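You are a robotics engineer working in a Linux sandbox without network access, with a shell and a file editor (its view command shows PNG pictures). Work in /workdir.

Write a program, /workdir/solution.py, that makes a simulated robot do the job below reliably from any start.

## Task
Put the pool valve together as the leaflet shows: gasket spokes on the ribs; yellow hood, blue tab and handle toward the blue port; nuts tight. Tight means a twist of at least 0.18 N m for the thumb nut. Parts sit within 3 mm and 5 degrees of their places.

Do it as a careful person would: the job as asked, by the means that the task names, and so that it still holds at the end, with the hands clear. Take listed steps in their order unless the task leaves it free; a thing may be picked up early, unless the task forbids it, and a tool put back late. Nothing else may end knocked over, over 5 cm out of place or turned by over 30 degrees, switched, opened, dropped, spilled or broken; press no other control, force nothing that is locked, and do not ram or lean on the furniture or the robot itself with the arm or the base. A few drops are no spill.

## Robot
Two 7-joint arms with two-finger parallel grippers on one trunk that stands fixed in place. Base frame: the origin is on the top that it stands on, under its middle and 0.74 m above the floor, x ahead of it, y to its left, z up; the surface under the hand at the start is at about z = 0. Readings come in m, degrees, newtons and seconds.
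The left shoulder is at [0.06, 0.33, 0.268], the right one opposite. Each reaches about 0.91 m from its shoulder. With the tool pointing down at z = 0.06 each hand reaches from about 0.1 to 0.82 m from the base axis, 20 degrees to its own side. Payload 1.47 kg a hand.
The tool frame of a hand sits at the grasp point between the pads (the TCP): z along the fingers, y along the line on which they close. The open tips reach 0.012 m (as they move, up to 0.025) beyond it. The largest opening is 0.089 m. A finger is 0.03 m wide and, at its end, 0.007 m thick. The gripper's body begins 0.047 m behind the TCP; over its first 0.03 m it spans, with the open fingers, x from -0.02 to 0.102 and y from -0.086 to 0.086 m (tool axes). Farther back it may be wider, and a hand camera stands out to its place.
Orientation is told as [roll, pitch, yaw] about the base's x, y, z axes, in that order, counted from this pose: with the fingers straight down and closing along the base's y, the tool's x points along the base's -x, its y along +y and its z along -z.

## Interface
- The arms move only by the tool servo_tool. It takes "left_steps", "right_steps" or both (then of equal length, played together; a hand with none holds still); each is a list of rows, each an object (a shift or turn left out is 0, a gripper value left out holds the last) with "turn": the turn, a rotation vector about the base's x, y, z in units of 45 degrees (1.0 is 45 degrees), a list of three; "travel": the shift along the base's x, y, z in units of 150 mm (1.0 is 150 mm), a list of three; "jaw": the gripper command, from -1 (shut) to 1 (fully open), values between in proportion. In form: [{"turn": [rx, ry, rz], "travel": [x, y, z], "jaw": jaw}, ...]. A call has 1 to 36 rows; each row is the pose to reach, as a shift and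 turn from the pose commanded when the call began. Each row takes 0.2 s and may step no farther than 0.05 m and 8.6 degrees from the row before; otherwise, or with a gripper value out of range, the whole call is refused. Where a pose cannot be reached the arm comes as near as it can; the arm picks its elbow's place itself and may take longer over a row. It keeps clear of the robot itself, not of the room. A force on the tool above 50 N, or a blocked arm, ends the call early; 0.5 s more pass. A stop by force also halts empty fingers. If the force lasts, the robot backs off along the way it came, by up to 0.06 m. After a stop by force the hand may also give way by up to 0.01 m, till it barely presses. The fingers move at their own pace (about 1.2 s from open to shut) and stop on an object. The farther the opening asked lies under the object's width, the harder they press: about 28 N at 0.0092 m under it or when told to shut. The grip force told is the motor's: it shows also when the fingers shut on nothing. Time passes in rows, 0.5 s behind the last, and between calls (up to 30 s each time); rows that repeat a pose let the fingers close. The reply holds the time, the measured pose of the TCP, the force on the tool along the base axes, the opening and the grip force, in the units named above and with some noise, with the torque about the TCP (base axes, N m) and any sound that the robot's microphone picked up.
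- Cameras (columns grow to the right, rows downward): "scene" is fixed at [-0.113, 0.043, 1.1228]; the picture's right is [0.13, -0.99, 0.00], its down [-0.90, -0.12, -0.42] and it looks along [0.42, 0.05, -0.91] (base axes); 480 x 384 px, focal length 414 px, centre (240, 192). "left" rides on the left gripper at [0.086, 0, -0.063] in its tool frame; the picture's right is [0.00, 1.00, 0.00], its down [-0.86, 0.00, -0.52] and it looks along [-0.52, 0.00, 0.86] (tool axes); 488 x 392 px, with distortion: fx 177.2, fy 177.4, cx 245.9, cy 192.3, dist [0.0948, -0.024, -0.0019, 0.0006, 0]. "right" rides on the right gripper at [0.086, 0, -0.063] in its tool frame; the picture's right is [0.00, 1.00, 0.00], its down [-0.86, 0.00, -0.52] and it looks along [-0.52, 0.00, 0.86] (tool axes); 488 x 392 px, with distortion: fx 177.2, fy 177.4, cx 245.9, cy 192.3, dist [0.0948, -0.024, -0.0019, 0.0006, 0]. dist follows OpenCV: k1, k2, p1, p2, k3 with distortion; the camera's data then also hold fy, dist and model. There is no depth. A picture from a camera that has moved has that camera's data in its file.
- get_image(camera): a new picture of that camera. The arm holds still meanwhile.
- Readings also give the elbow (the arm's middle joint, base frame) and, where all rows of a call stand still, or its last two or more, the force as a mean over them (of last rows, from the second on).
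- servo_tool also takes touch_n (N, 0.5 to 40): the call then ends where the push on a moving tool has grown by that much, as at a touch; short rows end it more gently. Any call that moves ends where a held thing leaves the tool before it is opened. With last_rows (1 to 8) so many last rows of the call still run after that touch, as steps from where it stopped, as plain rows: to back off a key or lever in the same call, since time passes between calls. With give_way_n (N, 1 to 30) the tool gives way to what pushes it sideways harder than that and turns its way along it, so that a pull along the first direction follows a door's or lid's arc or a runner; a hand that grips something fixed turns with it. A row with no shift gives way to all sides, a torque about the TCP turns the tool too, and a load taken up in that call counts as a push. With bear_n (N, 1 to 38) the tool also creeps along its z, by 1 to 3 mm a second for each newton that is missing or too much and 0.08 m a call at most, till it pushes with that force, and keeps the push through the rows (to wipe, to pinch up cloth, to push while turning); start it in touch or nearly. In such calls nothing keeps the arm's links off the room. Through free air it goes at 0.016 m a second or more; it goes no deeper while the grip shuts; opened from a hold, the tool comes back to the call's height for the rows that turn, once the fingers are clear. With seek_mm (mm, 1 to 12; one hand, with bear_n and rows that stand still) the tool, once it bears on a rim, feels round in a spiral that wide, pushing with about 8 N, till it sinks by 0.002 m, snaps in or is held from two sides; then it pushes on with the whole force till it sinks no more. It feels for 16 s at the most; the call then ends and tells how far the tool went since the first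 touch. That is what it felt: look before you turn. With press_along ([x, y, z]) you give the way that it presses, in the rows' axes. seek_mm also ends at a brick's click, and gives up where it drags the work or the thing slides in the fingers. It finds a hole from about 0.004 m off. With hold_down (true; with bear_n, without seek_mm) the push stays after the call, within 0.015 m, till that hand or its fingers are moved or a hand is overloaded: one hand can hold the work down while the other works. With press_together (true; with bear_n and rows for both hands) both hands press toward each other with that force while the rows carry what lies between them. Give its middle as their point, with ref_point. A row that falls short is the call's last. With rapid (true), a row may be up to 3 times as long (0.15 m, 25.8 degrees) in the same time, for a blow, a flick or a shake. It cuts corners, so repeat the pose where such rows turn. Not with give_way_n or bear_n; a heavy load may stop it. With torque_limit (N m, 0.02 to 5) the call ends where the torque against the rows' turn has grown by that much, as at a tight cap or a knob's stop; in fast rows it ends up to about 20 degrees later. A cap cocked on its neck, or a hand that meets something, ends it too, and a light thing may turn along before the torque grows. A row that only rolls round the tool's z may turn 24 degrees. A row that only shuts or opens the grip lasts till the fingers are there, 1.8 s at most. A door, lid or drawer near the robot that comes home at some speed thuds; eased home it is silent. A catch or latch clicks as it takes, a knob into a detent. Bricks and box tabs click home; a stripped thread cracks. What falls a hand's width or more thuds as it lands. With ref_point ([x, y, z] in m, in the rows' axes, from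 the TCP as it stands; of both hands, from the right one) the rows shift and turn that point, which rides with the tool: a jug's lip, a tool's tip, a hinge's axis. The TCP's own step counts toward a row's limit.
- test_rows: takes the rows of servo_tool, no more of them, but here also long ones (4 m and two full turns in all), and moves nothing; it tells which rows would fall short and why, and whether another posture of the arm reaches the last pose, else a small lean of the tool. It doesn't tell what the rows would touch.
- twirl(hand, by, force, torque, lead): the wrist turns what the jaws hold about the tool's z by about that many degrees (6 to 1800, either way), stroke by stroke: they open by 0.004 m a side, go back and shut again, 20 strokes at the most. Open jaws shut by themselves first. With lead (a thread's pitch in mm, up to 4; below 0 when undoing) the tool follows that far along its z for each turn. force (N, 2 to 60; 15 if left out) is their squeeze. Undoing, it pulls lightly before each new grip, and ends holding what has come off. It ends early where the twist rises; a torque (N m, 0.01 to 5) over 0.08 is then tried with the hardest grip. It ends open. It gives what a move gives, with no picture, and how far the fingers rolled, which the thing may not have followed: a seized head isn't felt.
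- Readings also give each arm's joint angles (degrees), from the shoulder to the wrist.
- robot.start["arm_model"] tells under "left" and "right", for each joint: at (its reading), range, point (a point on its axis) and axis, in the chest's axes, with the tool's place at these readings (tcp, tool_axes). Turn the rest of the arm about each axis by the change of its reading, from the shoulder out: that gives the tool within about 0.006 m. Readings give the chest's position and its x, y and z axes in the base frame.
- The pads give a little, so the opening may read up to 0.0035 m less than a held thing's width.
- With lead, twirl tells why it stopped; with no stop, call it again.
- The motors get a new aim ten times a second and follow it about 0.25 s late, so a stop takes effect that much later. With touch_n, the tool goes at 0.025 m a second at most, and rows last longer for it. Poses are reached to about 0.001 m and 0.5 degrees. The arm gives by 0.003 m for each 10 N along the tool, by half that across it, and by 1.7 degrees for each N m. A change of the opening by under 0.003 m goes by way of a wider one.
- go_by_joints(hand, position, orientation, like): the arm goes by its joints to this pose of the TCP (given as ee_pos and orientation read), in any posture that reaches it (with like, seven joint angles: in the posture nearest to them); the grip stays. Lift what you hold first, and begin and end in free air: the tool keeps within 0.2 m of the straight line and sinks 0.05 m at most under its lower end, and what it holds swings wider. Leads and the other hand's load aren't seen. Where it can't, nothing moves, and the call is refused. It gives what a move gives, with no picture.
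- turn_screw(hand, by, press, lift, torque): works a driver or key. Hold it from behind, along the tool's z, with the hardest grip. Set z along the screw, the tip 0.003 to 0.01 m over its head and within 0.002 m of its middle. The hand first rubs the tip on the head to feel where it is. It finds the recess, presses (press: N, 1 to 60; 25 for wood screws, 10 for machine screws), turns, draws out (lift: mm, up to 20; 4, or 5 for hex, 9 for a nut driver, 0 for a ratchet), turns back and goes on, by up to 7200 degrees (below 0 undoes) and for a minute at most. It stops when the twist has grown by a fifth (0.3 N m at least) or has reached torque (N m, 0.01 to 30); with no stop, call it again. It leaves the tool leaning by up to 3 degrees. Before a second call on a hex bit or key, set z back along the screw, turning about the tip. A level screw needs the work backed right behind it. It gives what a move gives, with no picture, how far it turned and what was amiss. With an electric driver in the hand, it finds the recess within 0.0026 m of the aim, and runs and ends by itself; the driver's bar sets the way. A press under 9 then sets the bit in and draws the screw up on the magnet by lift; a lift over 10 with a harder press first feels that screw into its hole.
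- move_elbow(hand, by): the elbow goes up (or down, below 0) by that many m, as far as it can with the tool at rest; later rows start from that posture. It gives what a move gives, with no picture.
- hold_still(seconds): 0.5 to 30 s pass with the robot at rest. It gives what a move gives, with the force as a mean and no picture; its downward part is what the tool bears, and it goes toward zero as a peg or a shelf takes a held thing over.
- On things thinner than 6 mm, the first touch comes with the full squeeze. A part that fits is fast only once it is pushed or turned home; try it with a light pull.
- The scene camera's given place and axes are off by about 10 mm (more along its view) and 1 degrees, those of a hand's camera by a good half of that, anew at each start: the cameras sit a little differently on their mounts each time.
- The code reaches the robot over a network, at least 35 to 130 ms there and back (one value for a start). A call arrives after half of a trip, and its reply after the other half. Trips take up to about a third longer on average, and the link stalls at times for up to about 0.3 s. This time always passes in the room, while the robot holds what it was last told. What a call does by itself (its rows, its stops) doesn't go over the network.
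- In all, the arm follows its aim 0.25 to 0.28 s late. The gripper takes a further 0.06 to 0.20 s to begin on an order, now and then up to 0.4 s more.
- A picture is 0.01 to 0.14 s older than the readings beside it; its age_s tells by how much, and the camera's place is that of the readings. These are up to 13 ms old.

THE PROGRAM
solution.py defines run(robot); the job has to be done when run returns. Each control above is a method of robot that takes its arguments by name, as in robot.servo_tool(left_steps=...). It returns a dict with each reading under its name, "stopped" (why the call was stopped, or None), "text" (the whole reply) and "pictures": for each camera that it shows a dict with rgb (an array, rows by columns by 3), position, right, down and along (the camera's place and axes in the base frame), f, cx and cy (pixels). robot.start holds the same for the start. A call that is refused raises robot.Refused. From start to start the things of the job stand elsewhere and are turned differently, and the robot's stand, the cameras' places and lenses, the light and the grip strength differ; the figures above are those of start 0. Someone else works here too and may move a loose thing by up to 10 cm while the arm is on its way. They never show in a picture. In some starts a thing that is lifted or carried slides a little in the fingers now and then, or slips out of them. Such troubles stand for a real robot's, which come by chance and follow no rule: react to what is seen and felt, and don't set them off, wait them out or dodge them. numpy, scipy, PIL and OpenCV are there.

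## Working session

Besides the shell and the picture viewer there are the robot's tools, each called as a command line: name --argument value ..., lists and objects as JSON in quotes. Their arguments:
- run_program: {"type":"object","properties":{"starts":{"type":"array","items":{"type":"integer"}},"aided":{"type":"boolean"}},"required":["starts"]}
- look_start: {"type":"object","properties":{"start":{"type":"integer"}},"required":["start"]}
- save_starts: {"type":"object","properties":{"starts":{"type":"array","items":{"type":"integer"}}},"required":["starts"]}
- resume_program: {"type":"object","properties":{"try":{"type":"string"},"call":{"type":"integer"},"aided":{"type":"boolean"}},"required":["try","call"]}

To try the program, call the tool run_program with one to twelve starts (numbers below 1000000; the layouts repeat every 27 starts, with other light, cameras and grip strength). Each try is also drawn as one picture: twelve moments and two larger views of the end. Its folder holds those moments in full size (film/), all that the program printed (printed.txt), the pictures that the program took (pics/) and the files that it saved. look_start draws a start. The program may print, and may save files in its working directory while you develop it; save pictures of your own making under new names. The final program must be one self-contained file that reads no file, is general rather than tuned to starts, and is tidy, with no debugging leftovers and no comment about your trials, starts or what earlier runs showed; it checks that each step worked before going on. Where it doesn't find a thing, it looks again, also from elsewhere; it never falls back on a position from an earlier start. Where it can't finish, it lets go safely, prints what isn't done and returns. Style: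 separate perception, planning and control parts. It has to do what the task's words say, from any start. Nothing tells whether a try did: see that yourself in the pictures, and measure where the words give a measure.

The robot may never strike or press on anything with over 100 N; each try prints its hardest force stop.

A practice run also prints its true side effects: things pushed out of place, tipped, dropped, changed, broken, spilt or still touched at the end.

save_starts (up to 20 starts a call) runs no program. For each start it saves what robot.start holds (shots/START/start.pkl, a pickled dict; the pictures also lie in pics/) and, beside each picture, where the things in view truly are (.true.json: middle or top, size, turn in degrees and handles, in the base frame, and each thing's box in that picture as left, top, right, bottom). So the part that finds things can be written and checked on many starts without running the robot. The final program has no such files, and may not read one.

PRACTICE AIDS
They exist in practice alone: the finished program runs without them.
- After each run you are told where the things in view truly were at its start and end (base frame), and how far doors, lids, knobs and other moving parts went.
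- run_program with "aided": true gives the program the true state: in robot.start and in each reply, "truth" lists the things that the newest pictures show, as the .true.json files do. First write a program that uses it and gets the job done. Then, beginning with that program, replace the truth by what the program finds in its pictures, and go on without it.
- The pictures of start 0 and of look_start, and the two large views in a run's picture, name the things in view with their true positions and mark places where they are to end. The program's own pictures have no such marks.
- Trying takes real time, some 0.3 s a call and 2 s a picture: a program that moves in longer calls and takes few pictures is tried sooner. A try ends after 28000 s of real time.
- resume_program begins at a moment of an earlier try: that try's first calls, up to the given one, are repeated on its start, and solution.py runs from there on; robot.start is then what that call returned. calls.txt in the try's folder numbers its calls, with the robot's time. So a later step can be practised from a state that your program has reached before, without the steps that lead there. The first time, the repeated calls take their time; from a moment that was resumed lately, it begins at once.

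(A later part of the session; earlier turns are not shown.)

```bash
cd /workdir && cat src/j_job.py
```

```text
# ======================================================================================
# Control: the job
# ======================================================================================

NUT_TWISTS = (0.31, 0.23)
ROUND_NUT, ON_NUT = 0.033, 0.0215
HEADROOM = 0.025
VALVE_TOP = 0.155
MOST_TURNS = 30
LEAST_EDGES = {"nut": 0.36, "handle": 0.36, "pin": 0.36}


class Fitter:
    """Takes the parts one by one and fits them to the valve.

    It is `shaken` after a setback, and the valve is `jolted` after an insertion that did not succeed.
    """

    def __init__(self, robot):
        self.robot, self.place = robot, Workplace(robot)
        self.scene, self.arms, self.seats = self.place.scene, self.place.arms, []
        self.shaken = self.jolted = self.squared = False

    def grasp(self, arm, thing, grip):
        """Brings the fingers in from over a grip, and shuts them."""
        goal, thing.views = thing.pose @ grip.tool, []
        if arm.tool.apart(drawn_back(goal, HOVER))[0] > 0.025:
            raise Setback(f"the {thing.kind.name} is not in front of the fingers")
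        arm.aim_fingers(grip.opening)
        arm.move(drawn_back(goal, HOVER - 0.01), speed=0.01)
        if arm.move(drawn_back(goal, 0.012), touch_n=4):
            arm.settle(drawn_back(goal, 0.012))
            arm.move(goal, touch_n=4)
        note("  at grip", (arm.tool.p - goal.p) * 1e3, arm.stopped)
        if arm.tool.apart(goal)[0] > grip.spare or not arm.clasp(thing, grip):
            thing.misses.append(goal)
            arm.set_fingers(max(grip.opening, arm.gap + 0.004))
            arm.move(drawn_back(arm.tool, HOVER), speed=0.08)
            raise Setback(f"the fingers missed the {thing.kind.name}")

    def parts_for(self, seat):
        name = seat.kind.name
        if not self.scene.loose(name):
            self.place.find(name)
        return sorted(self.scene.loose(name), key=lambda thing: np.linalg.norm(thing.middle - seat.pose.p))

    def fetch(self, parts, seat):
        """Takes up the first of the parts for a seat that a hand can get at, or first what lies on top of it."""
        for part in parts:
            thing = (self.scene.riders(part) + [part])[0]
            routes = self.place.routes(thing, seat if thing is part else None)
            pick = routes.best_pick({arm: np.linalg.norm(thing.middle - arm.tool.p) / 2 for arm in self.arms})
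            if pick:
                break
        else:
            thing.astray = True
            raise Setback(f"there is no way to take the {thing.kind.name} as it seems to lie")
        arm, grip = pick
        ready = self.place.close_in(arm, thing, grip)
        if thing is part and seat.fits(part.pose):
            self.confirm(arm, part, seat)
        elif ready:
            self.grasp(arm, thing, grip)

    def lift(self, arm, seat):
        """Takes the held thing clear of what it lay on, or back out of its seat."""
        thing = arm.held
        if seat and seat.engages(thing.pose):
            out = ((seat.goals[0].p + seat.back - thing.pose.p) @ seat.way) * seat.way
            arm.move(arm.tool.shifted(out), touch_n=15)
        elif thing.corners[:, 2].min() < RESTS_TOP:
            aside = out_from_under(thing.corners, self.scene.one("body").pose)
            if aside.any():
                arm.move(arm.tool.shifted(aside + 0.004 * Z), speed=0.04)
        clear = (VALVE_TOP if self.scene.over_valve(thing.middle) else RESTS_TOP) + HEADROOM
        rise = clear - thing.corners[:, 2].min()
        if rise > 0.005:
            arm.move(arm.tool.shifted(Z * min(0.01, rise / 2)), arm.tool.shifted(rise * Z), speed=0.08)

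    def withdraw(self, arm, height):
        arm.move(arm.tool.shifted(Z * max(0.03, height - arm.tool.p[2])), speed=0.1)

    def hand_over(self, giver, leg):
        thing, taker = giver.held, self.place.other(giver)
        self.place.travel(giver, leg.goal @ giver.grip.tool)
        self.place.regard(giver)
        taker.aim_fingers(FULL_GAP)
        self.place.travel(taker, drawn_back(thing.pose @ leg.taken.tool, HOVER), alone=False)
        self.place.regard(giver, taker)
        self.grasp(taker, thing, leg.taken)
        giver.let_go()
        giver.move(drawn_back(giver.tool, HOVER), speed=0.1)

    def set_down(self, arm, goal):
        self.place.travel(arm, goal.shifted((RESTS_TOP + HEADROOM) * Z) @ arm.grip.tool)
        self.place.regard(arm)
        arm.move(goal @ arm.grip.tool, touch_n=4)
        thing = arm.held
        arm.let_go()
        thing.pose, thing.doubts = thing.kind.canonical(thing.pose), min(thing.doubts, 1)
        self.withdraw(arm, 0.12)

    def line_up(self, arm, seat, goal):
        """Brings the held part to the start of its way in."""
        start = goal.shifted(seat.back)
        self.place.travel(arm, start.shifted(HEADROOM * Z) @ arm.grip.tool)
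        if self.place.regard(arm, way=seat.way) < LEAST_EDGES.get(seat.kind.name, 0.27) and arm.held.returns < 2:
            arm.held.doubts, arm.held.returns = 2, arm.held.returns + 1
            raise Setback(f"the {seat.kind.name} is not held as planned")
        arm.move(start @ arm.grip.tool, speed=0.05)
        arm.settle(start @ arm.grip.tool, seat.way)

    def insert(self, arm, seat, goal):
        """Pushes the held part home; where it catches, looks whether it slid, and the next time also feels for the way.

        The cover is not moved sideways for that, as it would drag the rotor round.
        """
        along = seat.way.tolist()

        def left():
            note("  insert", (arm.held.pose.p - goal.p) * 1e3, turn_between(goal.R, arm.held.pose.R), arm.force, arm.stopped)
            return (goal.p - arm.held.pose.p) @ seat.way

        def look():
            self.place.regard(arm, way=seat.way)

        def seek():
            arm.play([arm.tool], bear_n=8, seek_mm=4, press_along=along)

        def twist():
            widest = 90 * MM / seat.kind.shape.radius * 2
            turns = widest * np.sin(np.linspace(0, 2 * np.pi, 25))
            arm.play([arm.tool.turned(rotation(seat.way, turn), arm.held.pose.p) for turn in turns], bear_n=5, press_along=along)

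        def start_over(higher):
            start = goal.shifted(seat.back + higher * MM * Z) @ arm.grip.tool
            arm.move(arm.tool.shifted(((start.p - arm.tool.p) @ seat.way) * seat.way), start, speed=0.03)
            arm.settle(start, seat.way)

        feels = {"cover": [twist], "rotor": [seek, twist, seek], "handle": [seek, twist, seek]}.get(seat.kind.name, [seek])
        remedies = [look] + (feels if arm.held.doubts else [])
        if seat.kind.name == "pin":
            remedies = [partial(start_over, higher) for higher in (-2.5, 2.5, -5)]
        for remedy in [None] + remedies:
            if remedy:
                remedy()
            if left() >= 2.5 * MM:
                arm.move(arm.tool.shifted(seat.way * (left() + 0.002)), speed=left() / 4, touch_n=6 if remedy and seat.kind.name != "pin" else 3)
            if left() < 2.5 * MM:
                return
        arm.held.doubts += 2 if seat.kind.name == "pin" else 1
        raise Setback(f"the {seat.kind.name} did not go in")

    def push_home(self, arm, seat):
        """Pushes the pin up to its head with the side of the shut fingers."""
        pad, level = 0.0148, np.sign(arm.tool.R[:, 0] @ seat.way) * seat.way
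        flush = Pose(seat.pose((0, 0, PIN.corners[:, 2].min() - pad)) + (tip_reach(0) - 0.005) * Z, np.c_[level, np.cross(-Z, level), -Z])
        arm.set_fingers(0.032)
        arm.move(arm.tool.shifted(-0.025 * seat.way), speed=0.05)
        arm.move(flush.shifted(-0.012 * seat.way), speed=0.05)
        arm.set_fingers(0.0)
        arm.move(flush.shifted(0.003 * seat.way), touch_n=4)
        note("  pushed", (arm.tool.p - flush.p) * 1e3, arm.force, arm.gap, arm.stopped)
        arm.move(arm.tool.shifted(-0.008 * seat.way), speed=0.05)

    def straddle(self, arm, thing, tool, gap):
        """Lowers the parted fingers round a thing on the valve."""
        arm.aim_fingers(gap)
        self.place.travel(arm, tool.shifted(0.04 * Z))
        if not arm.move(tool, touch_n=4):
            thing.astray = not thing.placed
            raise Setback(f"the fingers met something beside the {thing.kind.name}")
        arm.settle(tool)

    def square_up(self, rotor):
        """Finds the flat of the rotor's stem by pinching it, and undoes any turn that the parts slid over it have given it."""
        self.jolted, self.squared, grips = False, True, on_stem_flat()
        cost, arm, grip = min(((cost + np.linalg.norm(rotor.middle - arm.tool.p), arm, grip) for arm in self.arms
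                               for cost, grip in zip(self.place.planner(arm, rotor).pick_costs(rotor, grips), grips)), key=by_score)
        if np.isinf(cost):
            return
        square = rotor.pose @ grip.tool
        self.straddle(arm, rotor, square, grip.opening)
        for turn in (0, 30, -30, 60, -60):
            if turn:
                arm.move(square.turned(rotation(Z, turn)))
            arm.set_fingers(0.0)
            note("  squared", arm.tool, arm.gap, arm.force, arm.torque)
            on_flat = arm.gap < grip.width + 2 * MM
            if on_flat and turn:
                arm.move(square, torque_limit=0.8)
                note("  turned back", arm.tool, arm.gap, arm.force, arm.torque, arm.stopped)
            arm.set_fingers(grip.opening)
            if on_flat:
                break
        self.withdraw(arm, 0.195)

    def wrench(self, arm, stroke, twist):
        """Turns a nut on slowly with the hardest grip; True if the twist at the wrist rose that high."""
        arm.roll(stroke, min(stroke.progress(arm.tool), stroke.span - SHORTEST_STROKE), ROUND_NUT)
        arm.set_fingers(0.0)
        note("  gripped", arm.tool, arm.gap, arm.torque, arm.force)
        turns = [arm.tool.turned(rotation(Z, -turn)) for turn in np.linspace(0, SHORTEST_STROKE, 20)]
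        arm.play(turns, torque_limit=float(max(twist - arm.torque[2], 0.1)))
        note("  wrench", twist, arm.tool, arm.gap, arm.torque, arm.force, arm.stopped)
        return "torque" in (arm.stopped or "")

    def tighten(self, nut, seat):
        """Runs a nut down its stud in long strokes with a light grip, and makes it tight; gives the arm that did it."""
        strokes = {arm: self.place.planner(arm, nut).best_stroke(seat, ROUND_NUT) for arm in self.arms}
        arm = min(self.arms, key=lambda arm: strokes[arm].cost + np.linalg.norm(nut.middle - arm.tool.p))
        stroke = strokes[arm]
        note("  strokes", arm.side, stroke.cost, stroke.start, stroke.span)
        if np.isinf(stroke.cost):
            raise Unfinished("no hand can turn a nut on its stud")
        self.straddle(arm, nut, stroke.at(stroke.span / 2), 0.04)
        stroke = arm.trimmed(stroke)
        note("  trimmed", stroke.start, stroke.span)
        for turned in range(0, 4500, stroke.span):
            arm.roll(stroke, 0, ROUND_NUT)
            free = arm.roll(stroke, stroke.span, ON_NUT, torque_limit=0.1)
            note("  stroke", arm.tool, stroke.progress(arm.tool), arm.gap, arm.force, arm.joints.round())
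            if arm.gap < ON_NUT + MM:
                nut.astray = True
                raise Setback("there is no nut on the stud")
            if (not free or turned > 2600) and any(self.wrench(arm, stroke, twist) for twist in NUT_TWISTS):
                nut.pose = seat.pose
                arm.set_fingers(0.04)
                self.withdraw(arm, 0.17)
                return arm
        nut.doubts = 2
        raise Setback("a nut did not become tight")

    def confirm(self, arm, part, seat):
        """Finishes a part that lies on its seat, and checks it there."""
        if seat.kind.name == "nut":
            arm = self.tighten(part, seat)
        if not self.place.inspect(arm, part, seat):
            raise Setback(f"the {seat.kind.name} does not sit right")
        seat.part, part.placed, self.jolted = part, True, False
        for each in self.arms:
            each.shortfalls.clear()

    def carry_on(self, arm, seat):
        """Takes the held thing one leg further."""
        thing = arm.held
        own_seat = seat if thing.kind is seat.kind else None
        self.lift(arm, own_seat)
        leg = self.place.routes(thing, own_seat).next_leg(arm, arm.grip)
        if leg is None:
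            raise Unfinished(f"the {thing.kind.name} cannot be brought to its place")
        if leg.taken:
            self.hand_over(arm, leg)
        elif not leg.seat:
            self.set_down(arm, leg.goal)
        else:
            self.line_up(arm, seat, leg.goal)
            self.jolted = True
            self.insert(arm, seat, leg.goal)
            if seat.kind.name == "spring":
                arm.settle(leg.goal.shifted(MM * Z) @ arm.grip.tool)
            arm.let_go()
            if seat.kind.name == "pin":
                self.push_home(arm, seat)
            self.withdraw(arm, 0.17 if seat.kind.name == "nut" else 0.195)
            thing.pose, thing.doubts = Pose(seat.pose.p, leg.goal.R), 0
            self.confirm(arm, thing, seat)

    def recover(self):
        """After a setback: frees the empty hands, and looks for what has gone astray."""
        for arm in self.arms:
            if not arm.held and arm.tool.p[2] < 0.18:
                arm.set_fingers(min(arm.gap + 0.01, FULL_GAP))
                self.withdraw(arm, 0.2)
        for thing in [thing for thing in self.scene.things if thing.astray]:
            self.scene.forget(thing)
            self.place.find(thing.kind.name, [thing.middle])
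        self.shaken = False

    def review(self, seat):
        """Checks that a failed insertion has left the part before it on its seat."""
        self.jolted = False
        views = self.place.look_over(seat.pose.p, 0.17)
        if views and not self.place.judge(views, seat.part, seat):
            seat.part.placed, seat.part = False, None

    def advance(self, seat):
        """Does the next thing toward filling a seat."""
        holder = next((arm for arm in self.arms if arm.held), None)
        before = self.seats[self.seats.index(seat) - 1]
        if self.shaken:
            self.recover()
        elif holder:
            self.carry_on(holder, seat)
        elif self.jolted and before.part and seat.kind.name in ("cover", "pin"):
            self.review(before)
        elif seat.kind.name == "handle" and (self.jolted or not self.squared):
            self.square_up(self.seats[1].part)
        else:
            parts = self.parts_for(seat)
            if seat.kind.name == "nut" and seat.bears(parts[0]):
                self.confirm(None, parts[0], seat)
            else:
                self.fetch(parts, seat)

    def unfilled(self):
        return [seat for seat in self.seats if not seat.part]

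    def assemble(self):
        self.place.survey()
        self.seats = seats_on(self.scene.one("body").pose)
        while self.unfilled():
            seat = self.unfilled()[0]
            seat.turns += 1
            if seat.turns > MOST_TURNS:
                raise Unfinished(f"too many setbacks with the {seat.kind.name}")
            try:
                self.advance(seat)
            except (Setback, self.robot.Refused) as setback:
                print(f"Setback: {setback}.")
                note("SETBACK", setback)
                self.shaken = True

    def leave(self):
        """Puts down what a hand still holds, and takes both hands clear."""
        for arm in self.arms:
            try:
                if arm.held:
                    self.lift(arm, None)
                    leg = self.place.routes(arm.held, None).next_leg(arm, arm.grip)
                    if leg:
                        self.set_down(arm, leg.goal)
                    else:
                        arm.move(arm.tool.shifted(-Z * arm.held.corners[:, 2].min()), touch_n=4)
                        arm.let_go()
                if arm.tool.p[2] < 0.28:
                    self.withdraw(arm, 0.3)
            except Exception as reason:
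                print(f"The {arm.side} hand could not be taken clear: {reason}.")


def run(robot):
    fitter = Fitter(robot)
    try:
        fitter.assemble()
        print("The valve is assembled.")
    except Exception as reason:
        note(traceback.format_exc())
        names = [seat.kind.name for seat in fitter.unfilled()] or ["any part"]
        print(f"Stopped: {reason}. Not fitted: {', '.join(names)}.")
    fitter.leave()
```

run_program --starts '[168,169,170,171,172,173,174,175,176,177,178,179]'

```text
start 168: the program ran to its end; ended at 925 s after 460 calls; force stops 0; side effects: none; picture: runs/036_start168/film.png
truly, at the start (base frame, m): spoked gasket middle [0.316, 0.308, 0.015], turned 35.0 degrees; valve rotor middle [0.531, 0.458, 0.052], turned -117.0 degrees; thrust washer middle [0.503, 0.318, 0.003], turned -159.0 degrees; valve spring middle [0.284, 0.555, 0.012], turned -94.0 degrees; valve cover middle [0.23, -0.099, 0.021], turned 78.0 degrees; valve handle middle [0.484, 0.099, 0.013], turned 96.0 degrees; handle pin middle [0.42, -0.188, 0.018], turned -109.0 degrees; thumb nut middle [0.517, -0.222, 0.009], turned 18.0 degrees; thumb nut middle [0.327, -0.306, 0.009], turned -105.0 degrees; thumb nut middle [0.26, -0.259, 0.009], turned 128.0 degrees; thumb nut middle [0.227, -0.379, 0.009], turned -140.0 degrees; pin holder middle [0.42, -0.188, 0.009], turned -109.0 degrees; handle rest middle [0.48, -0.074, 0.017], turned -90.0 degrees; leaflet middle [0.667, 0.164, 0.133], turned -82.0 degrees; gasket rest middle [0.289, 0.341, 0.006], turned -86.0 degrees
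truly, at the end (base frame, m): valve rotor middle [0.341, 0.1, 0.097], turned -90.0 degrees; valve cover middle [0.34, 0.091, 0.106], turned -90.0 degrees; valve handle middle [0.341, 0.054, 0.123], turned -90.0 degrees; handle pin middle [0.336, 0.1, 0.139], turned -90.0 degrees; thumb nut middle [0.393, 0.047, 0.101], turned 37.0 degrees; thumb nut middle [0.393, 0.153, 0.101], turned -86.0 degrees; thumb nut middle [0.287, 0.153, 0.101], turned 57.0 degrees; thumb nut middle [0.287, 0.047, 0.101], turned -79.0 degrees; gasket rest middle [0.289, 0.341, 0.006], turned -86.0 degrees; handle rest middle [0.48, -0.074, 0.017], turned -90.0 degrees; leaflet middle [0.667, 0.164, 0.133], turned -82.0 degrees; pin holder middle [0.42, -0.188, 0.009], turned -109.0 degrees
The valve is assembled.

start 169: the program ran to its end; ended at 937 s after 455 calls; force stops 0; side effects: none; picture: runs/036_start169/film.png
truly, at the start (base frame, m): spoked gasket middle [0.433, 0.044, 0.011], turned -76.0 degrees; valve rotor middle [0.514, 0.31, 0.052], turned -52.0 degrees; thrust washer middle [0.099, 0.073, 0.003], turned 120.0 degrees; valve spring middle [0.463, -0.069, 0.012], turned -39.0 degrees; valve cover middle [0.275, -0.343, 0.021], turned 92.0 degrees; valve handle middle [0.193, 0.011, 0.013], turned -98.0 degrees; handle pin middle [0.466, -0.513, 0.018], turned -111.0 degrees; thumb nut middle [0.36, -0.478, 0.009], turned 23.0 degrees; thumb nut middle [0.172, -0.514, 0.009], turned 123.0 degrees; thumb nut middle [0.415, -0.61, 0.009], turned 57.0 degrees; thumb nut middle [0.576, -0.355, 0.009], turned -152.0 degrees; pin holder middle [0.466, -0.513, 0.009], turned -111.0 degrees; gasket rest middle [0.34, 0.11, 0.006], turned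 -90.0 degrees; leaflet middle [0.686, -0.101, 0.133], turned -90.0 degrees; handle rest middle [0.48, -0.274, 0.017], turned -90.0 degrees
truly, at the end (base frame, m): valve rotor middle [0.341, -0.1, 0.097], turned -90.0 degrees; valve cover middle [0.341, -0.108, 0.106], turned -90.0 degrees; valve handle middle [0.341, -0.146, 0.123], turned -90.0 degrees; handle pin middle [0.336, -0.1, 0.139], turned -91.0 degrees; thumb nut middle [0.287, -0.047, 0.101], turned 79.0 degrees; thumb nut middle [0.393, -0.047, 0.101], turned -153.0 degrees; thumb nut middle [0.287, -0.153, 0.101], turned 111.0 degrees; thumb nut middle [0.393, -0.153, 0.101], turned -149.0 degrees; gasket rest middle [0.34, 0.11, 0.006], turned -90.0 degrees; handle rest middle [0.48, -0.274, 0.017], turned -90.0 degrees; leaflet middle [0.686, -0.101, 0.133], turned -90.0 degrees
The valve is assembled.

start 170: the program ran to its end; ended at 924 s after 463 calls; force stops 0; side effects: none; picture: runs/036_start170/film.png
truly, at the start (base frame, m): spoked gasket middle [0.346, 0.283, 0.016], turned 45.0 degrees; valve rotor middle [0.517, 0.468, 0.052], turned 72.0 degrees; thrust washer middle [0.236, 0.308, 0.003], turned 169.0 degrees; valve spring middle [0.475, 0.109, 0.012], turned -61.0 degrees; valve cover middle [0.337, -0.121, 0.021], turned 89.0 degrees; valve handle middle [0.52, -0.153, 0.013], turned 174.0 degrees; handle pin middle [0.485, -0.252, 0.018], turned -69.0 degrees; thumb nut middle [0.183, 0.131, 0.009], turned -76.0 degrees; thumb nut middle [0.562, -0.262, 0.009], turned -112.0 degrees; thumb nut middle [0.46, 0.03, 0.009], turned -96.0 degrees; thumb nut middle [0.142, -0.158, 0.009], turned 7.0 degrees; pin holder middle [0.485, -0.252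, 0.009], turned -69.0 degrees; handle rest middle [0.48, -0.074, 0.017], turned -90.0 degrees; gasket rest middle [0.385, 0.296, 0.006], turned -72.0 degrees; leaflet middle [0.681, 0.11, 0.133], turned -91.0 degrees; rotor rest middle [0.34, 0.46, 0.011], turned -90.0 degrees
truly, at the end (base frame, m): valve rotor middle [0.341, 0.1, 0.097], turned -91.0 degrees; valve cover middle [0.34, 0.092, 0.106], turned -90.0 degrees; valve handle middle [0.341, 0.054, 0.123], turned -90.0 degrees; handle pin middle [0.336, 0.1, 0.139], turned -90.0 degrees; thumb nut middle [0.287, 0.153, 0.101], turned -98.0 degrees; thumb nut middle [0.287, 0.047, 0.101], turned -87.0 degrees; thumb nut middle [0.393, 0.047, 0.101], turned -119.0 degrees; thumb nut middle [0.393, 0.153, 0.101], turned -89.0 degrees; gasket rest middle [0.385, 0.296, 0.006], turned -72.0 degrees; handle rest middle [0.48, -0.074, 0.017], turned -90.0 degrees; leaflet middle [0.681, 0.11, 0.133], turned -91.0 degrees
Setback: the cover did not go in.
The valve is assembled.

start 171: the program ran to its end; ended at 893 s after 460 calls; force stops 0; side effects: none; picture: runs/036_start171/film.png
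truly, at the start (base frame, m): spoked gasket middle [0.444, 0.309, 0.004], turned 157.0 degrees; valve rotor middle [0.394, 0.497, 0.053], turned -162.0 degrees; thrust washer middle [0.441, 0.06, 0.003], turned -154.0 degrees; valve spring middle [0.45, 0.139, 0.012], turned -13.0 degrees; valve cover middle [0.223, -0.171, 0.021], turned 90.0 degrees; valve handle middle [0.43, -0.14, 0.03], turned -81.0 degrees; handle pin middle [0.386, -0.262, 0.018], turned -101.0 degrees; thumb nut middle [0.176, -0.036, 0.009], turned 77.0 degrees; thumb nut middle [0.267, -0.421, 0.009], turned 153.0 degrees; thumb nut middle [0.238, -0.002, 0.009], turned -79.0 degrees; thumb nut middle [0.464, -0.261, 0.009], turned -33.0 degrees; pin holder middle [0.386, -0.262, 0.009], turned -101.0 degrees; leaflet middle [0.635, 0.067, 0.133], turned -90.0 degrees; handle rest middle [0.423, -0.094, 0.017], turned -81.0 degrees
truly, at the end (base frame, m): valve rotor middle [0.291, 0.1, 0.097], turned -91.0 degrees; valve cover middle [0.29, 0.092, 0.106], turned -90.0 degrees; valve handle middle [0.291, 0.055, 0.123], turned -91.0 degrees; handle pin middle [0.286, 0.101, 0.138], turned -88.0 degrees; thumb nut middle [0.237, 0.153, 0.101], turned 88.0 degrees; thumb nut middle [0.237, 0.047, 0.101], turned -140.0 degrees; thumb nut middle [0.343, 0.047, 0.101], turned -74.0 degrees; thumb nut middle [0.343, 0.153, 0.101], turned -38.0 degrees; gasket rest middle [0.29, 0.31, 0.006], turned -90.0 degrees; handle rest middle [0.423, -0.094, 0.017], turned -81.0 degrees; leaflet middle [0.635, 0.067, 0.133], turned -90.0 degrees
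Setback: the fingers missed the nut.
The valve is assembled.

start 172: the program ran to its end; ended at 1017 s after 539 calls; force stops 0; side effects: none; picture: runs/036_start172/film.png
truly, at the start (base frame, m): spoked gasket middle [0.428, 0.125, 0.004], turned -171.0 degrees; valve rotor middle [0.091, 0.195, 0.052], turned -106.0 degrees; thrust washer middle [0.48, 0.278, 0.003], turned -77.0 degrees; valve spring middle [0.185, 0.047, 0.012], turned -61.0 degrees; valve cover middle [0.253, -0.258, 0.021], turned 79.0 degrees; valve handle middle [0.453, -0.301, 0.013], turned 175.0 degrees; handle pin middle [0.421, -0.384, 0.018], turned -94.0 degrees; thumb nut middle [0.496, -0.377, 0.009], turned 47.0 degrees; thumb nut middle [0.337, -0.45, 0.009], turned -56.0 degrees; thumb nut middle [0.204, -0.471, 0.009], turned -152.0 degrees; thumb nut middle [0.434, -0.489, 0.009], turned -100.0 degrees; leaflet middle [0.639, -0.037, 0.133], turned -92.0 degrees; pin holder middle [0.421, -0.384, 0.009], turned -94.0 degrees; handle rest middle [0.43, -0.224, 0.017], turned -90.0 degrees; gasket rest middle [0.29, 0.16, 0.006], turned -90.0 degrees
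truly, at the end (base frame, m): valve rotor middle [0.291, -0.05, 0.097], turned -90.0 degrees; valve cover middle [0.29, -0.059, 0.106], turned -90.0 degrees; valve handle middle [0.291, -0.096, 0.123], turned -90.0 degrees; handle pin middle [0.286, -0.05, 0.138], turned -91.0 degrees; thumb nut middle [0.343, -0.103, 0.101], turned 74.0 degrees; thumb nut middle [0.237, 0.003, 0.101], turned -1.0 degrees; thumb nut middle [0.237, -0.103, 0.101], turned -68.0 degrees; thumb nut middle [0.343, 0.003, 0.101], turned -48.0 degrees; gasket rest middle [0.29, 0.16, 0.006], turned -90.0 degrees; handle rest middle [0.43, -0.224, 0.017], turned -90.0 degrees; rotor rest middle [0.164, 0.214, 0.011], turned -73.0 degrees; leaflet middle [0.639, -0.037, 0.133], turned -92.0 degrees
Setback: the left arm has no clear way.
Setback: the left arm has no clear way.
Setback: the rotor slipped out of the fingers.
Setback: the rotor did not go in.
Setback: the fingers missed the nut.
The valve is assembled.

start 173: the program ran to its end; ended at 919 s after 467 calls; force stops 0; side effects: none; picture: runs/036_start173/film.png
truly, at the start (base frame, m): spoked gasket middle [0.395, -0.008, 0.01], turned -5.0 degrees; valve rotor middle [0.231, 0.211, 0.052], turned -49.0 degrees; thrust washer middle [0.427, -0.164, 0.003], turned 11.0 degrees; valve spring middle [0.182, -0.068, 0.012], turned 92.0 degrees; valve cover middle [0.074, -0.488, 0.021], turned 176.0 degrees; valve handle middle [0.45, -0.256, 0.022], turned -148.0 degrees; handle pin middle [0.392, -0.525, 0.018], turned -81.0 degrees; thumb nut middle [0.19, -0.362, 0.009], turned -84.0 degrees; thumb nut middle [0.107, -0.627, 0.009], turned 57.0 degrees; thumb nut middle [0.485, -0.39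, 0.009], turned 161.0 degrees; thumb nut middle [0.299, -0.453, 0.009], turned 40.0 degrees; gasket rest middle [0.29, -0.04, 0.006], turned -90.0 degrees; leaflet middle [0.631, -0.246, 0.133], turned -93.0 degrees; rotor rest middle [0.165, 0.137, 0.011], turned -114.0 degrees
truly, at the end (base frame, m): spoked gasket middle [0.29, -0.251, 0.054], turned -30.0 degrees; valve rotor middle [0.291, -0.25, 0.097], turned -90.0 degrees; thrust washer middle [0.29, -0.25, 0.081], turned -4.0 degrees; valve spring middle [0.289, -0.25, 0.096], turned 94.0 degrees; valve cover middle [0.291, -0.258, 0.106], turned -90.0 degrees; valve handle middle [0.292, -0.295, 0.123], turned -90.0 degrees; handle pin middle [0.286, -0.249, 0.138], turned -92.0 degrees; thumb nut middle [0.237, -0.197, 0.101], turned 1.0 degrees; thumb nut middle [0.237, -0.303, 0.101], turned 123.0 degrees; thumb nut middle [0.343, -0.197, 0.101], turned 110.0 degrees; thumb nut middle [0.343, -0.303, 0.101], turned 57.0 degrees; gasket rest middle [0.29, -0.04, 0.006], turned -90.0 degrees; handle rest middle [0.43, -0.424, 0.017], turned -90.0 degrees; leaflet middle [0.631, -0.246, 0.133], turned -93.0 degrees; pin holder middle [0.392, -0.525, 0.009], turned -81.0 degrees
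Setback: the cover did not go in.
Setback: the nut did not go in.
The valve is assembled.

start 174: the program ran to its end; ended at 911 s after 462 calls; force stops 0; side effects: none; picture: runs/036_start174/film.png
truly, at the start (base frame, m): spoked gasket middle [0.493, 0.212, 0.004], turned -122.0 degrees; valve rotor middle [0.476, 0.406, 0.052], turned 142.0 degrees; thrust washer middle [0.201, 0.303, 0.003], turned -122.0 degrees; valve spring middle [0.139, 0.201, 0.012], turned 43.0 degrees; valve cover middle [0.243, -0.147, 0.021], turned 27.0 degrees; valve handle middle [0.541, -0.16, 0.013], turned 179.0 degrees; handle pin middle [0.492, -0.241, 0.018], turned -106.0 degrees; thumb nut middle [0.271, -0.414, 0.009], turned -31.0 degrees; thumb nut middle [0.374, -0.298, 0.009], turned 87.0 degrees; thumb nut middle [0.428, 0.039, 0.009], turned 96.0 degrees; thumb nut middle [0.274, -0.341, 0.009], turned 6.0 degrees; pin holder middle [0.492, -0.241, 0.009], turned -106.0 degrees; handle rest middle [0.48, -0.074, 0.017], turned -90.0 degrees; gasket rest middle [0.34, 0.31, 0.006], turned -90.0 degrees; leaflet middle [0.694, 0.103, 0.133], turned -91.0 degrees
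truly, at the end (base frame, m): valve rotor middle [0.34, 0.1, 0.097], turned -91.0 degrees; valve cover middle [0.339, 0.092, 0.106], turned -90.0 degrees; valve handle middle [0.34, 0.055, 0.123], turned -91.0 degrees; handle pin middle [0.335, 0.101, 0.138], turned -90.0 degrees; thumb nut middle [0.287, 0.047, 0.101], turned 10.0 degrees; thumb nut middle [0.287, 0.153, 0.101], turned 125.0 degrees; thumb nut middle [0.393, 0.047, 0.101], turned 102.0 degrees; thumb nut middle [0.393, 0.153, 0.101], turned -93.0 degrees; gasket rest middle [0.34, 0.31, 0.006], turned -90.0 degrees; handle rest middle [0.48, -0.074, 0.017], turned -90.0 degrees
The valve is assembled.

start 175: the program ran to its end; ended at 987 s after 521 calls; force stops 0; side effects: none; picture: runs/036_start175/film.png
truly, at the start (base frame, m): spoked gasket middle [0.289, 0.389, 0.013], turned -63.0 degrees; valve rotor middle [0.51, 0.52, 0.052], turned 1.0 degrees; thrust washer middle [0.535, 0.067, 0.003], turned 176.0 degrees; valve spring middle [0.445, 0.348, 0.012], turned 46.0 degrees; valve cover middle [0.193, -0.056, 0.021], turned -152.0 degrees; valve handle middle [0.382, -0.222, 0.013], turned -84.0 degrees; handle pin middle [0.531, -0.164, 0.018], turned -75.0 degrees; thumb nut middle [0.466, -0.263, 0.009], turned 7.0 degrees; thumb nut middle [0.407, -0.349, 0.009], turned -22.0 degrees; thumb nut middle [0.258, -0.257, 0.009], turned -80.0 degrees; thumb nut middle [0.308, -0.276, 0.009], turned 152.0 degrees; pin holder middle [0.531, -0.164, 0.009], turned -75.0 degrees; handle rest middle [0.48, 0.026, 0.017], turned -90.0 degrees; leaflet middle [0.679, 0.2, 0.133], turned -90.0 degrees
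truly, at the end (base frame, m): valve rotor middle [0.341, 0.2, 0.097], turned -90.0 degrees; valve cover middle [0.34, 0.192, 0.106], turned -90.0 degrees; valve handle middle [0.341, 0.154, 0.123], turned -90.0 degrees; handle pin middle [0.336, 0.201, 0.138], turned -89.0 degrees; thumb nut middle [0.393, 0.147, 0.101], turned 5.0 degrees; thumb nut middle [0.287, 0.147, 0.101], turned 12.0 degrees; thumb nut middle [0.287, 0.253, 0.101], turned -128.0 degrees; thumb nut middle [0.393, 0.253, 0.101], turned -170.0 degrees; gasket rest middle [0.342, 0.413, 0.006], turned -91.0 degrees; handle rest middle [0.48, 0.026, 0.017], turned -90.0 degrees; leaflet middle [0.679, 0.2, 0.133], turned -90.0 degrees
Setback: the gasket slipped out of the fingers.
Setback: the fingers missed the nut.
The valve is assembled.

start 176: the program ran to its end; ended at 1241 s after 628 calls; force stops 0; side effects: none; picture: runs/036_start176/film.png
truly, at the start (base frame, m): spoked gasket middle [0.372, 0.414, 0.016], turned 161.0 degrees; valve rotor middle [0.544, 0.548, 0.052], turned 92.0 degrees; thrust washer middle [0.214, 0.267, 0.003], turned -146.0 degrees; valve spring middle [0.5, 0.381, 0.012], turned -162.0 degrees; valve cover middle [0.203, -0.023, 0.021], turned 105.0 degrees; valve handle middle [0.482, 0.171, 0.013], turned 62.0 degrees; handle pin middle [0.38, -0.11, 0.018], turned -103.0 degrees; thumb nut middle [0.457, -0.09, 0.009], turned 132.0 degrees; thumb nut middle [0.164, -0.261, 0.009], turned 77.0 degrees; thumb nut middle [0.191, -0.182, 0.009], turned -35.0 degrees; thumb nut middle [0.351, -0.263, 0.009], turned 30.0 degrees; pin holder middle [0.38, -0.11, 0.009], turned -103.0 degrees; handle rest middle [0.48, 0.026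, 0.017], turned -90.0 degrees; gasket rest middle [0.34, 0.41, 0.006], turned -90.0 degrees; leaflet middle [0.683, 0.215, 0.133], turned -89.0 degrees; rotor rest middle [0.34, 0.56, 0.011], turned -90.0 degrees
truly, at the end (base frame, m): valve rotor middle [0.34, 0.2, 0.097], turned -90.0 degrees; valve cover middle [0.339, 0.191, 0.106], turned -90.0 degrees; valve handle middle [0.34, 0.155, 0.123], turned -90.0 degrees; handle pin middle [0.335, 0.201, 0.138], turned -89.0 degrees; thumb nut middle [0.393, 0.147, 0.101], turned 116.0 degrees; thumb nut middle [0.287, 0.147, 0.101], turned 31.0 degrees; thumb nut middle [0.287, 0.253, 0.101], turned -69.0 degrees; thumb nut middle [0.393, 0.253, 0.101], turned 165.0 degrees; gasket rest middle [0.34, 0.41, 0.006], turned -90.0 degrees; handle rest middle [0.48, 0.026, 0.017], turned -90.0 degrees; leaflet middle [0.683, 0.215, 0.133], turned -89.0 degrees; pin holder middle [0.381, -0.11, 0.009], turned -103.0 degrees
Setback: the fingers missed the washer.
Setback: the nut slipped out of the fingers.
Setback: the nut slipped out of the fingers.
Setback: the nut slipped out of the fingers.
Setback: the nut slipped out of the fingers.
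Setback: the handle did not go in.
Setback: the fingers missed the pin.
The valve is assembled.

start 177: the program ran to its end; ended at 890 s after 465 calls; force stops 0; side effects: none; picture: runs/036_start177/film.png
truly, at the start (base frame, m): spoked gasket middle [0.484, 0.267, 0.008], turned -38.0 degrees; valve rotor middle [0.235, 0.575, 0.052], turned -90.0 degrees; thrust washer middle [0.437, 0.255, 0.003], turned 42.0 degrees; valve spring middle [0.477, 0.471, 0.012], turned 47.0 degrees; valve cover middle [0.335, -0.135, 0.021], turned 90.0 degrees; valve handle middle [0.573, -0.214, 0.013], turned -111.0 degrees; handle pin middle [0.394, -0.297, 0.018], turned -109.0 degrees; thumb nut middle [0.441, -0.01, 0.009], turned 174.0 degrees; thumb nut middle [0.403, -0.389, 0.009], turned -66.0 degrees; thumb nut middle [0.166, -0.329, 0.009], turned -104.0 degrees; thumb nut middle [0.2, -0.012, 0.009], turned 89.0 degrees; pin holder middle [0.394, -0.297, 0.009], turned -109.0 degrees; handle rest middle [0.48, -0.074, 0.017], turned -90.0 degrees; gasket rest middle [0.34, 0.31, 0.006], turned -90.0 degrees; leaflet middle [0.685, 0.09, 0.133], turned -91.0 degrees
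truly, at the end (base frame, m): valve rotor middle [0.341, 0.1, 0.097], turned -90.0 degrees; valve cover middle [0.34, 0.092, 0.106], turned -90.0 degrees; valve handle middle [0.573, -0.214, 0.013], turned -111.0 degrees; handle pin middle [0.394, -0.297, 0.018], turned -109.0 degrees; thumb nut middle [0.393, 0.047, 0.101], turned 143.0 degrees; thumb nut middle [0.403, -0.389, 0.009], turned -66.0 degrees; thumb nut middle [0.166, -0.329, 0.009], turned -104.0 degrees; thumb nut middle [0.218, -0.016, 0.012], turned 77.0 degrees; handle rest middle [0.48, -0.074, 0.017], turned -90.0 degrees; pin holder middle [0.394, -0.297, 0.009], turned -109.0 degrees
Setback: the gasket slipped out of the fingers.
Setback: the nut slipped out of the fingers.
Setback: the fingers missed the nut.
Setback: the fingers missed the nut.
Setback: the fingers missed the nut.
Setback: the fingers missed the nut.
Setback: the fingers missed the nut.
Setback: the fingers missed the nut.
Setback: the fingers missed the nut.
Setback: the fingers missed the nut.
Setback: the fingers missed the nut.
Setback: the fingers missed the nut.
Setback: the fingers missed the nut.
Setback: the fingers missed the nut.
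Setback: the fingers missed the nut.
Setback: the fingers missed the nut.
Stopped: too many setbacks with the nut. Not fitted: nut, nut, nut, handle, pin.

start 178: the program ran to its end; ended at 870 s after 431 calls; force stops 0; side effects: none; picture: runs/036_start178/film.png
truly, at the start (base frame, m): spoked gasket middle [0.473, 0.28, 0.004], turned 88.0 degrees; valve rotor middle [0.343, 0.556, 0.052], turned 110.0 degrees; thrust washer middle [0.484, 0.116, 0.003], turned -38.0 degrees; valve spring middle [0.537, 0.434, 0.012], turned 43.0 degrees; valve cover middle [0.31, -0.089, 0.021], turned 67.0 degrees; valve handle middle [0.486, -0.063, 0.03], turned -76.0 degrees; handle pin middle [0.442, -0.265, 0.018], turned -71.0 degrees; thumb nut middle [0.26, -0.451, 0.009], turned -18.0 degrees; thumb nut middle [0.359, -0.381, 0.009], turned 111.0 degrees; thumb nut middle [0.644, -0.156, 0.009], turned 166.0 degrees; thumb nut middle [0.218, -0.295, 0.009], turned -117.0 degrees; handle rest middle [0.476, -0.019, 0.017], turned -76.0 degrees; pin holder middle [0.442, -0.265, 0.009], turned -71.0 degrees; leaflet middle [0.665, 0.108, 0.133], turned -85.0 degrees; gasket rest middle [0.34, 0.31, 0.006], turned -90.0 degrees
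truly, at the end (base frame, m): valve rotor middle [0.341, 0.1, 0.097], turned -91.0 degrees; valve spring middle [0.341, 0.1, 0.096], turned -2.0 degrees; valve cover middle [0.341, 0.092, 0.106], turned -90.0 degrees; valve handle middle [0.341, 0.055, 0.123], turned -90.0 degrees; handle pin middle [0.336, 0.1, 0.139], turned -90.0 degrees; thumb nut middle [0.287, 0.047, 0.101], turned 50.0 degrees; thumb nut middle [0.393, 0.153, 0.101], turned 145.0 degrees; thumb nut middle [0.393, 0.047, 0.101], turned -78.0 degrees; thumb nut middle [0.287, 0.153, 0.101], turned -179.0 degrees; handle rest middle [0.476, -0.019, 0.017], turned -76.0 degrees; gasket rest middle [0.34, 0.31, 0.006], turned -90.0 degrees; leaflet middle [0.665, 0.108, 0.133], turned -85.0 degrees
The valve is assembled.

start 179: the program ran to its end; ended at 890 s after 490 calls; force stops 0; side effects: none; picture: runs/036_start179/film.png
truly, at the start (base frame, m): spoked gasket middle [0.489, 0.346, 0.004], turned 0.0 degrees; valve rotor middle [0.261, 0.579, 0.052], turned -146.0 degrees; thrust washer middle [0.473, 0.513, 0.003], turned 67.0 degrees; valve spring middle [0.49, 0.19, 0.012], turned -68.0 degrees; valve cover middle [0.288, -0.043, 0.021], turned 74.0 degrees; valve handle middle [0.559, 0.049, 0.013], turned 93.0 degrees; handle pin middle [0.556, -0.15, 0.018], turned -69.0 degrees; thumb nut middle [0.217, 0.189, 0.009], turned -170.0 degrees; thumb nut middle [0.484, 0.105, 0.009], turned 68.0 degrees; thumb nut middle [0.567, -0.069, 0.009], turned 167.0 degrees; handle rest middle [0.48, 0.026, 0.017], turned -90.0 degrees; pin holder middle [0.556, -0.15, 0.009], turned -69.0 degrees; gasket rest middle [0.34, 0.41, 0.006], turned -90.0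 degrees; leaflet middle [0.682, 0.189, 0.133], turned -89.0 degrees
truly, at the end (base frame, m): valve rotor middle [0.341, 0.2, 0.097], turned -90.0 degrees; valve cover middle [0.341, 0.192, 0.106], turned -90.0 degrees; valve handle middle [0.341, 0.155, 0.123], turned -90.0 degrees; handle pin middle [0.336, 0.2, 0.138], turned -90.0 degrees; thumb nut middle [0.287, 0.253, 0.101], turned -175.0 degrees; thumb nut middle [0.287, 0.147, 0.101], turned 129.0 degrees; thumb nut middle [0.393, 0.147, 0.101], turned 46.0 degrees; thumb nut middle [0.393, 0.253, 0.101], turned -159.0 degrees; gasket rest middle [0.34, 0.41, 0.006], turned -90.0 degrees; handle rest middle [0.48, 0.026, 0.017], turned -90.0 degrees; leaflet middle [0.682, 0.189, 0.133], turned -89.0 degrees
Setback: the handle did not go in.
The valve is assembled.
```

```bash
cd /workdir && cp solution.py final_v1.py && ls runs/036_start177 && ls runs/036_start177/pics | wc -l && ls runs/036_start177/pics | tail -20 && wc -l runs/036_start177/calls.txt && sed -n '215,330p' runs/036_start177/calls.txt | cut -c1-220
```

```text
calls.txt
film
film.png
pics
printed.txt
solution.py
172
453_right.json
453_right.png
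456_right.json
456_right.png
466_right.json
466_right.png
469_right.json
469_right.png
479_right.json
479_right.png
482_right.json
482_right.png
492_right.json
492_right.png
496_right.json
496_right.png
506_right.json
506_right.png
509_right.json
509_right.png
465 runs/036_start177/calls.txt
215 381.1 s get_image
216 393.8 s servo_tool
217 397.4 s servo_tool
218 398.5 s hold_still
219 398.6 s get_image
220 401.9 s servo_tool
221 403.0 s hold_still
222 403.1 s get_image
223 412.3 s servo_tool
224 413.4 s hold_still
225 413.5 s get_image
226 416.8 s servo_tool
227 417.9 s hold_still
228 418.0 s get_image
229 422.3 s servo_tool
230 424.9 s servo_tool
231 425.9 s servo_tool
232 427.4 s servo_tool
233 429.0 s servo_tool
234 430.8 s servo_tool
235 431.9 s hold_still
236 432.0 s get_image
237 433.6 s servo_tool
238 438.9 s servo_tool
239 440.2 s servo_tool
240 441.6 s servo_tool
241 443.6 s servo_tool
242 446.0 s servo_tool
243 446.8 s servo_tool
244 447.0 s test_rows
245 447.1 s test_rows
246 449.5 s servo_tool
247 453.5 s servo_tool
248 457.9 s servo_tool
249 462.0 s servo_tool
250 466.0 s servo_tool
251 470.4 s servo_tool
252 474.4 s servo_tool
253 478.2 s servo_tool
254 482.3 s servo_tool
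255 486.7 s servo_tool
256 490.5 s servo_tool
257 494.5 s servo_tool
258 498.4 s servo_tool
259 502.5 s servo_tool
260 504.5 s servo_tool
261 505.9 s servo_tool
262 508.5 s servo_tool
263 509.9 s servo_tool
264 511.3 s servo_tool
265 512.7 s servo_tool
266 513.8 s hold_still
267 513.9 s get_image
268 517.2 s servo_tool
269 518.4 s hold_still
270 518.5 s get_image
271 521.4 s servo_tool
272 522.5 s hold_still
273 522.6 s get_image
274 525.4 s servo_tool
275 526.5 s hold_still
276 526.6 s get_image
277 529.3 s servo_tool
278 531.8 s servo_tool
279 532.6 s servo_tool
280 533.5 s servo_tool
281 534.3 s servo_tool
282 535.4 s servo_tool
283 536.8 s servo_tool
284 538.4 s servo_tool
285 540.0 s servo_tool
286 542.0 s servo_tool
287 544.8 s servo_tool
288 546.0 s hold_still
289 546.1 s get_image
290 549.9 s servo_tool
291 551.0 s hold_still
292 551.1 s get_image
293 555.5 s servo_tool
294 556.5 s hold_still
295 556.7 s get_image
296 560.1 s servo_tool
297 561.2 s hold_still
298 561.3 s get_image
299 564.8 s servo_tool
300 567.1 s servo_tool
301 568.4 s servo_tool
302 570.2 s servo_tool
303 571.4 s servo_tool
304 573.0 s servo_tool
305 579.4 s servo_tool
306 582.6 s servo_tool
307 583.7 s hold_still
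308 583.8 s get_image
309 585.4 s servo_tool
310 588.9 s servo_tool
311 590.0 s hold_still
312 590.1 s get_image
313 593.0 s servo_tool
314 595.4 s servo_tool
315 596.4 s servo_tool
316 598.2 s servo_tool
317 599.4 s servo_tool
318 601.0 s servo_tool
319 605.8 s servo_tool
320 606.9 s hold_still
321 607.0 s get_image
322 610.5 s servo_tool
323 611.6 s hold_still
324 611.7 s get_image
325 615.4 s servo_tool
326 617.7 s servo_tool
327 619.0 s servo_tool
328 620.9 s servo_tool
329 621.9 s servo_tool
330 623.5 s servo_tool
```

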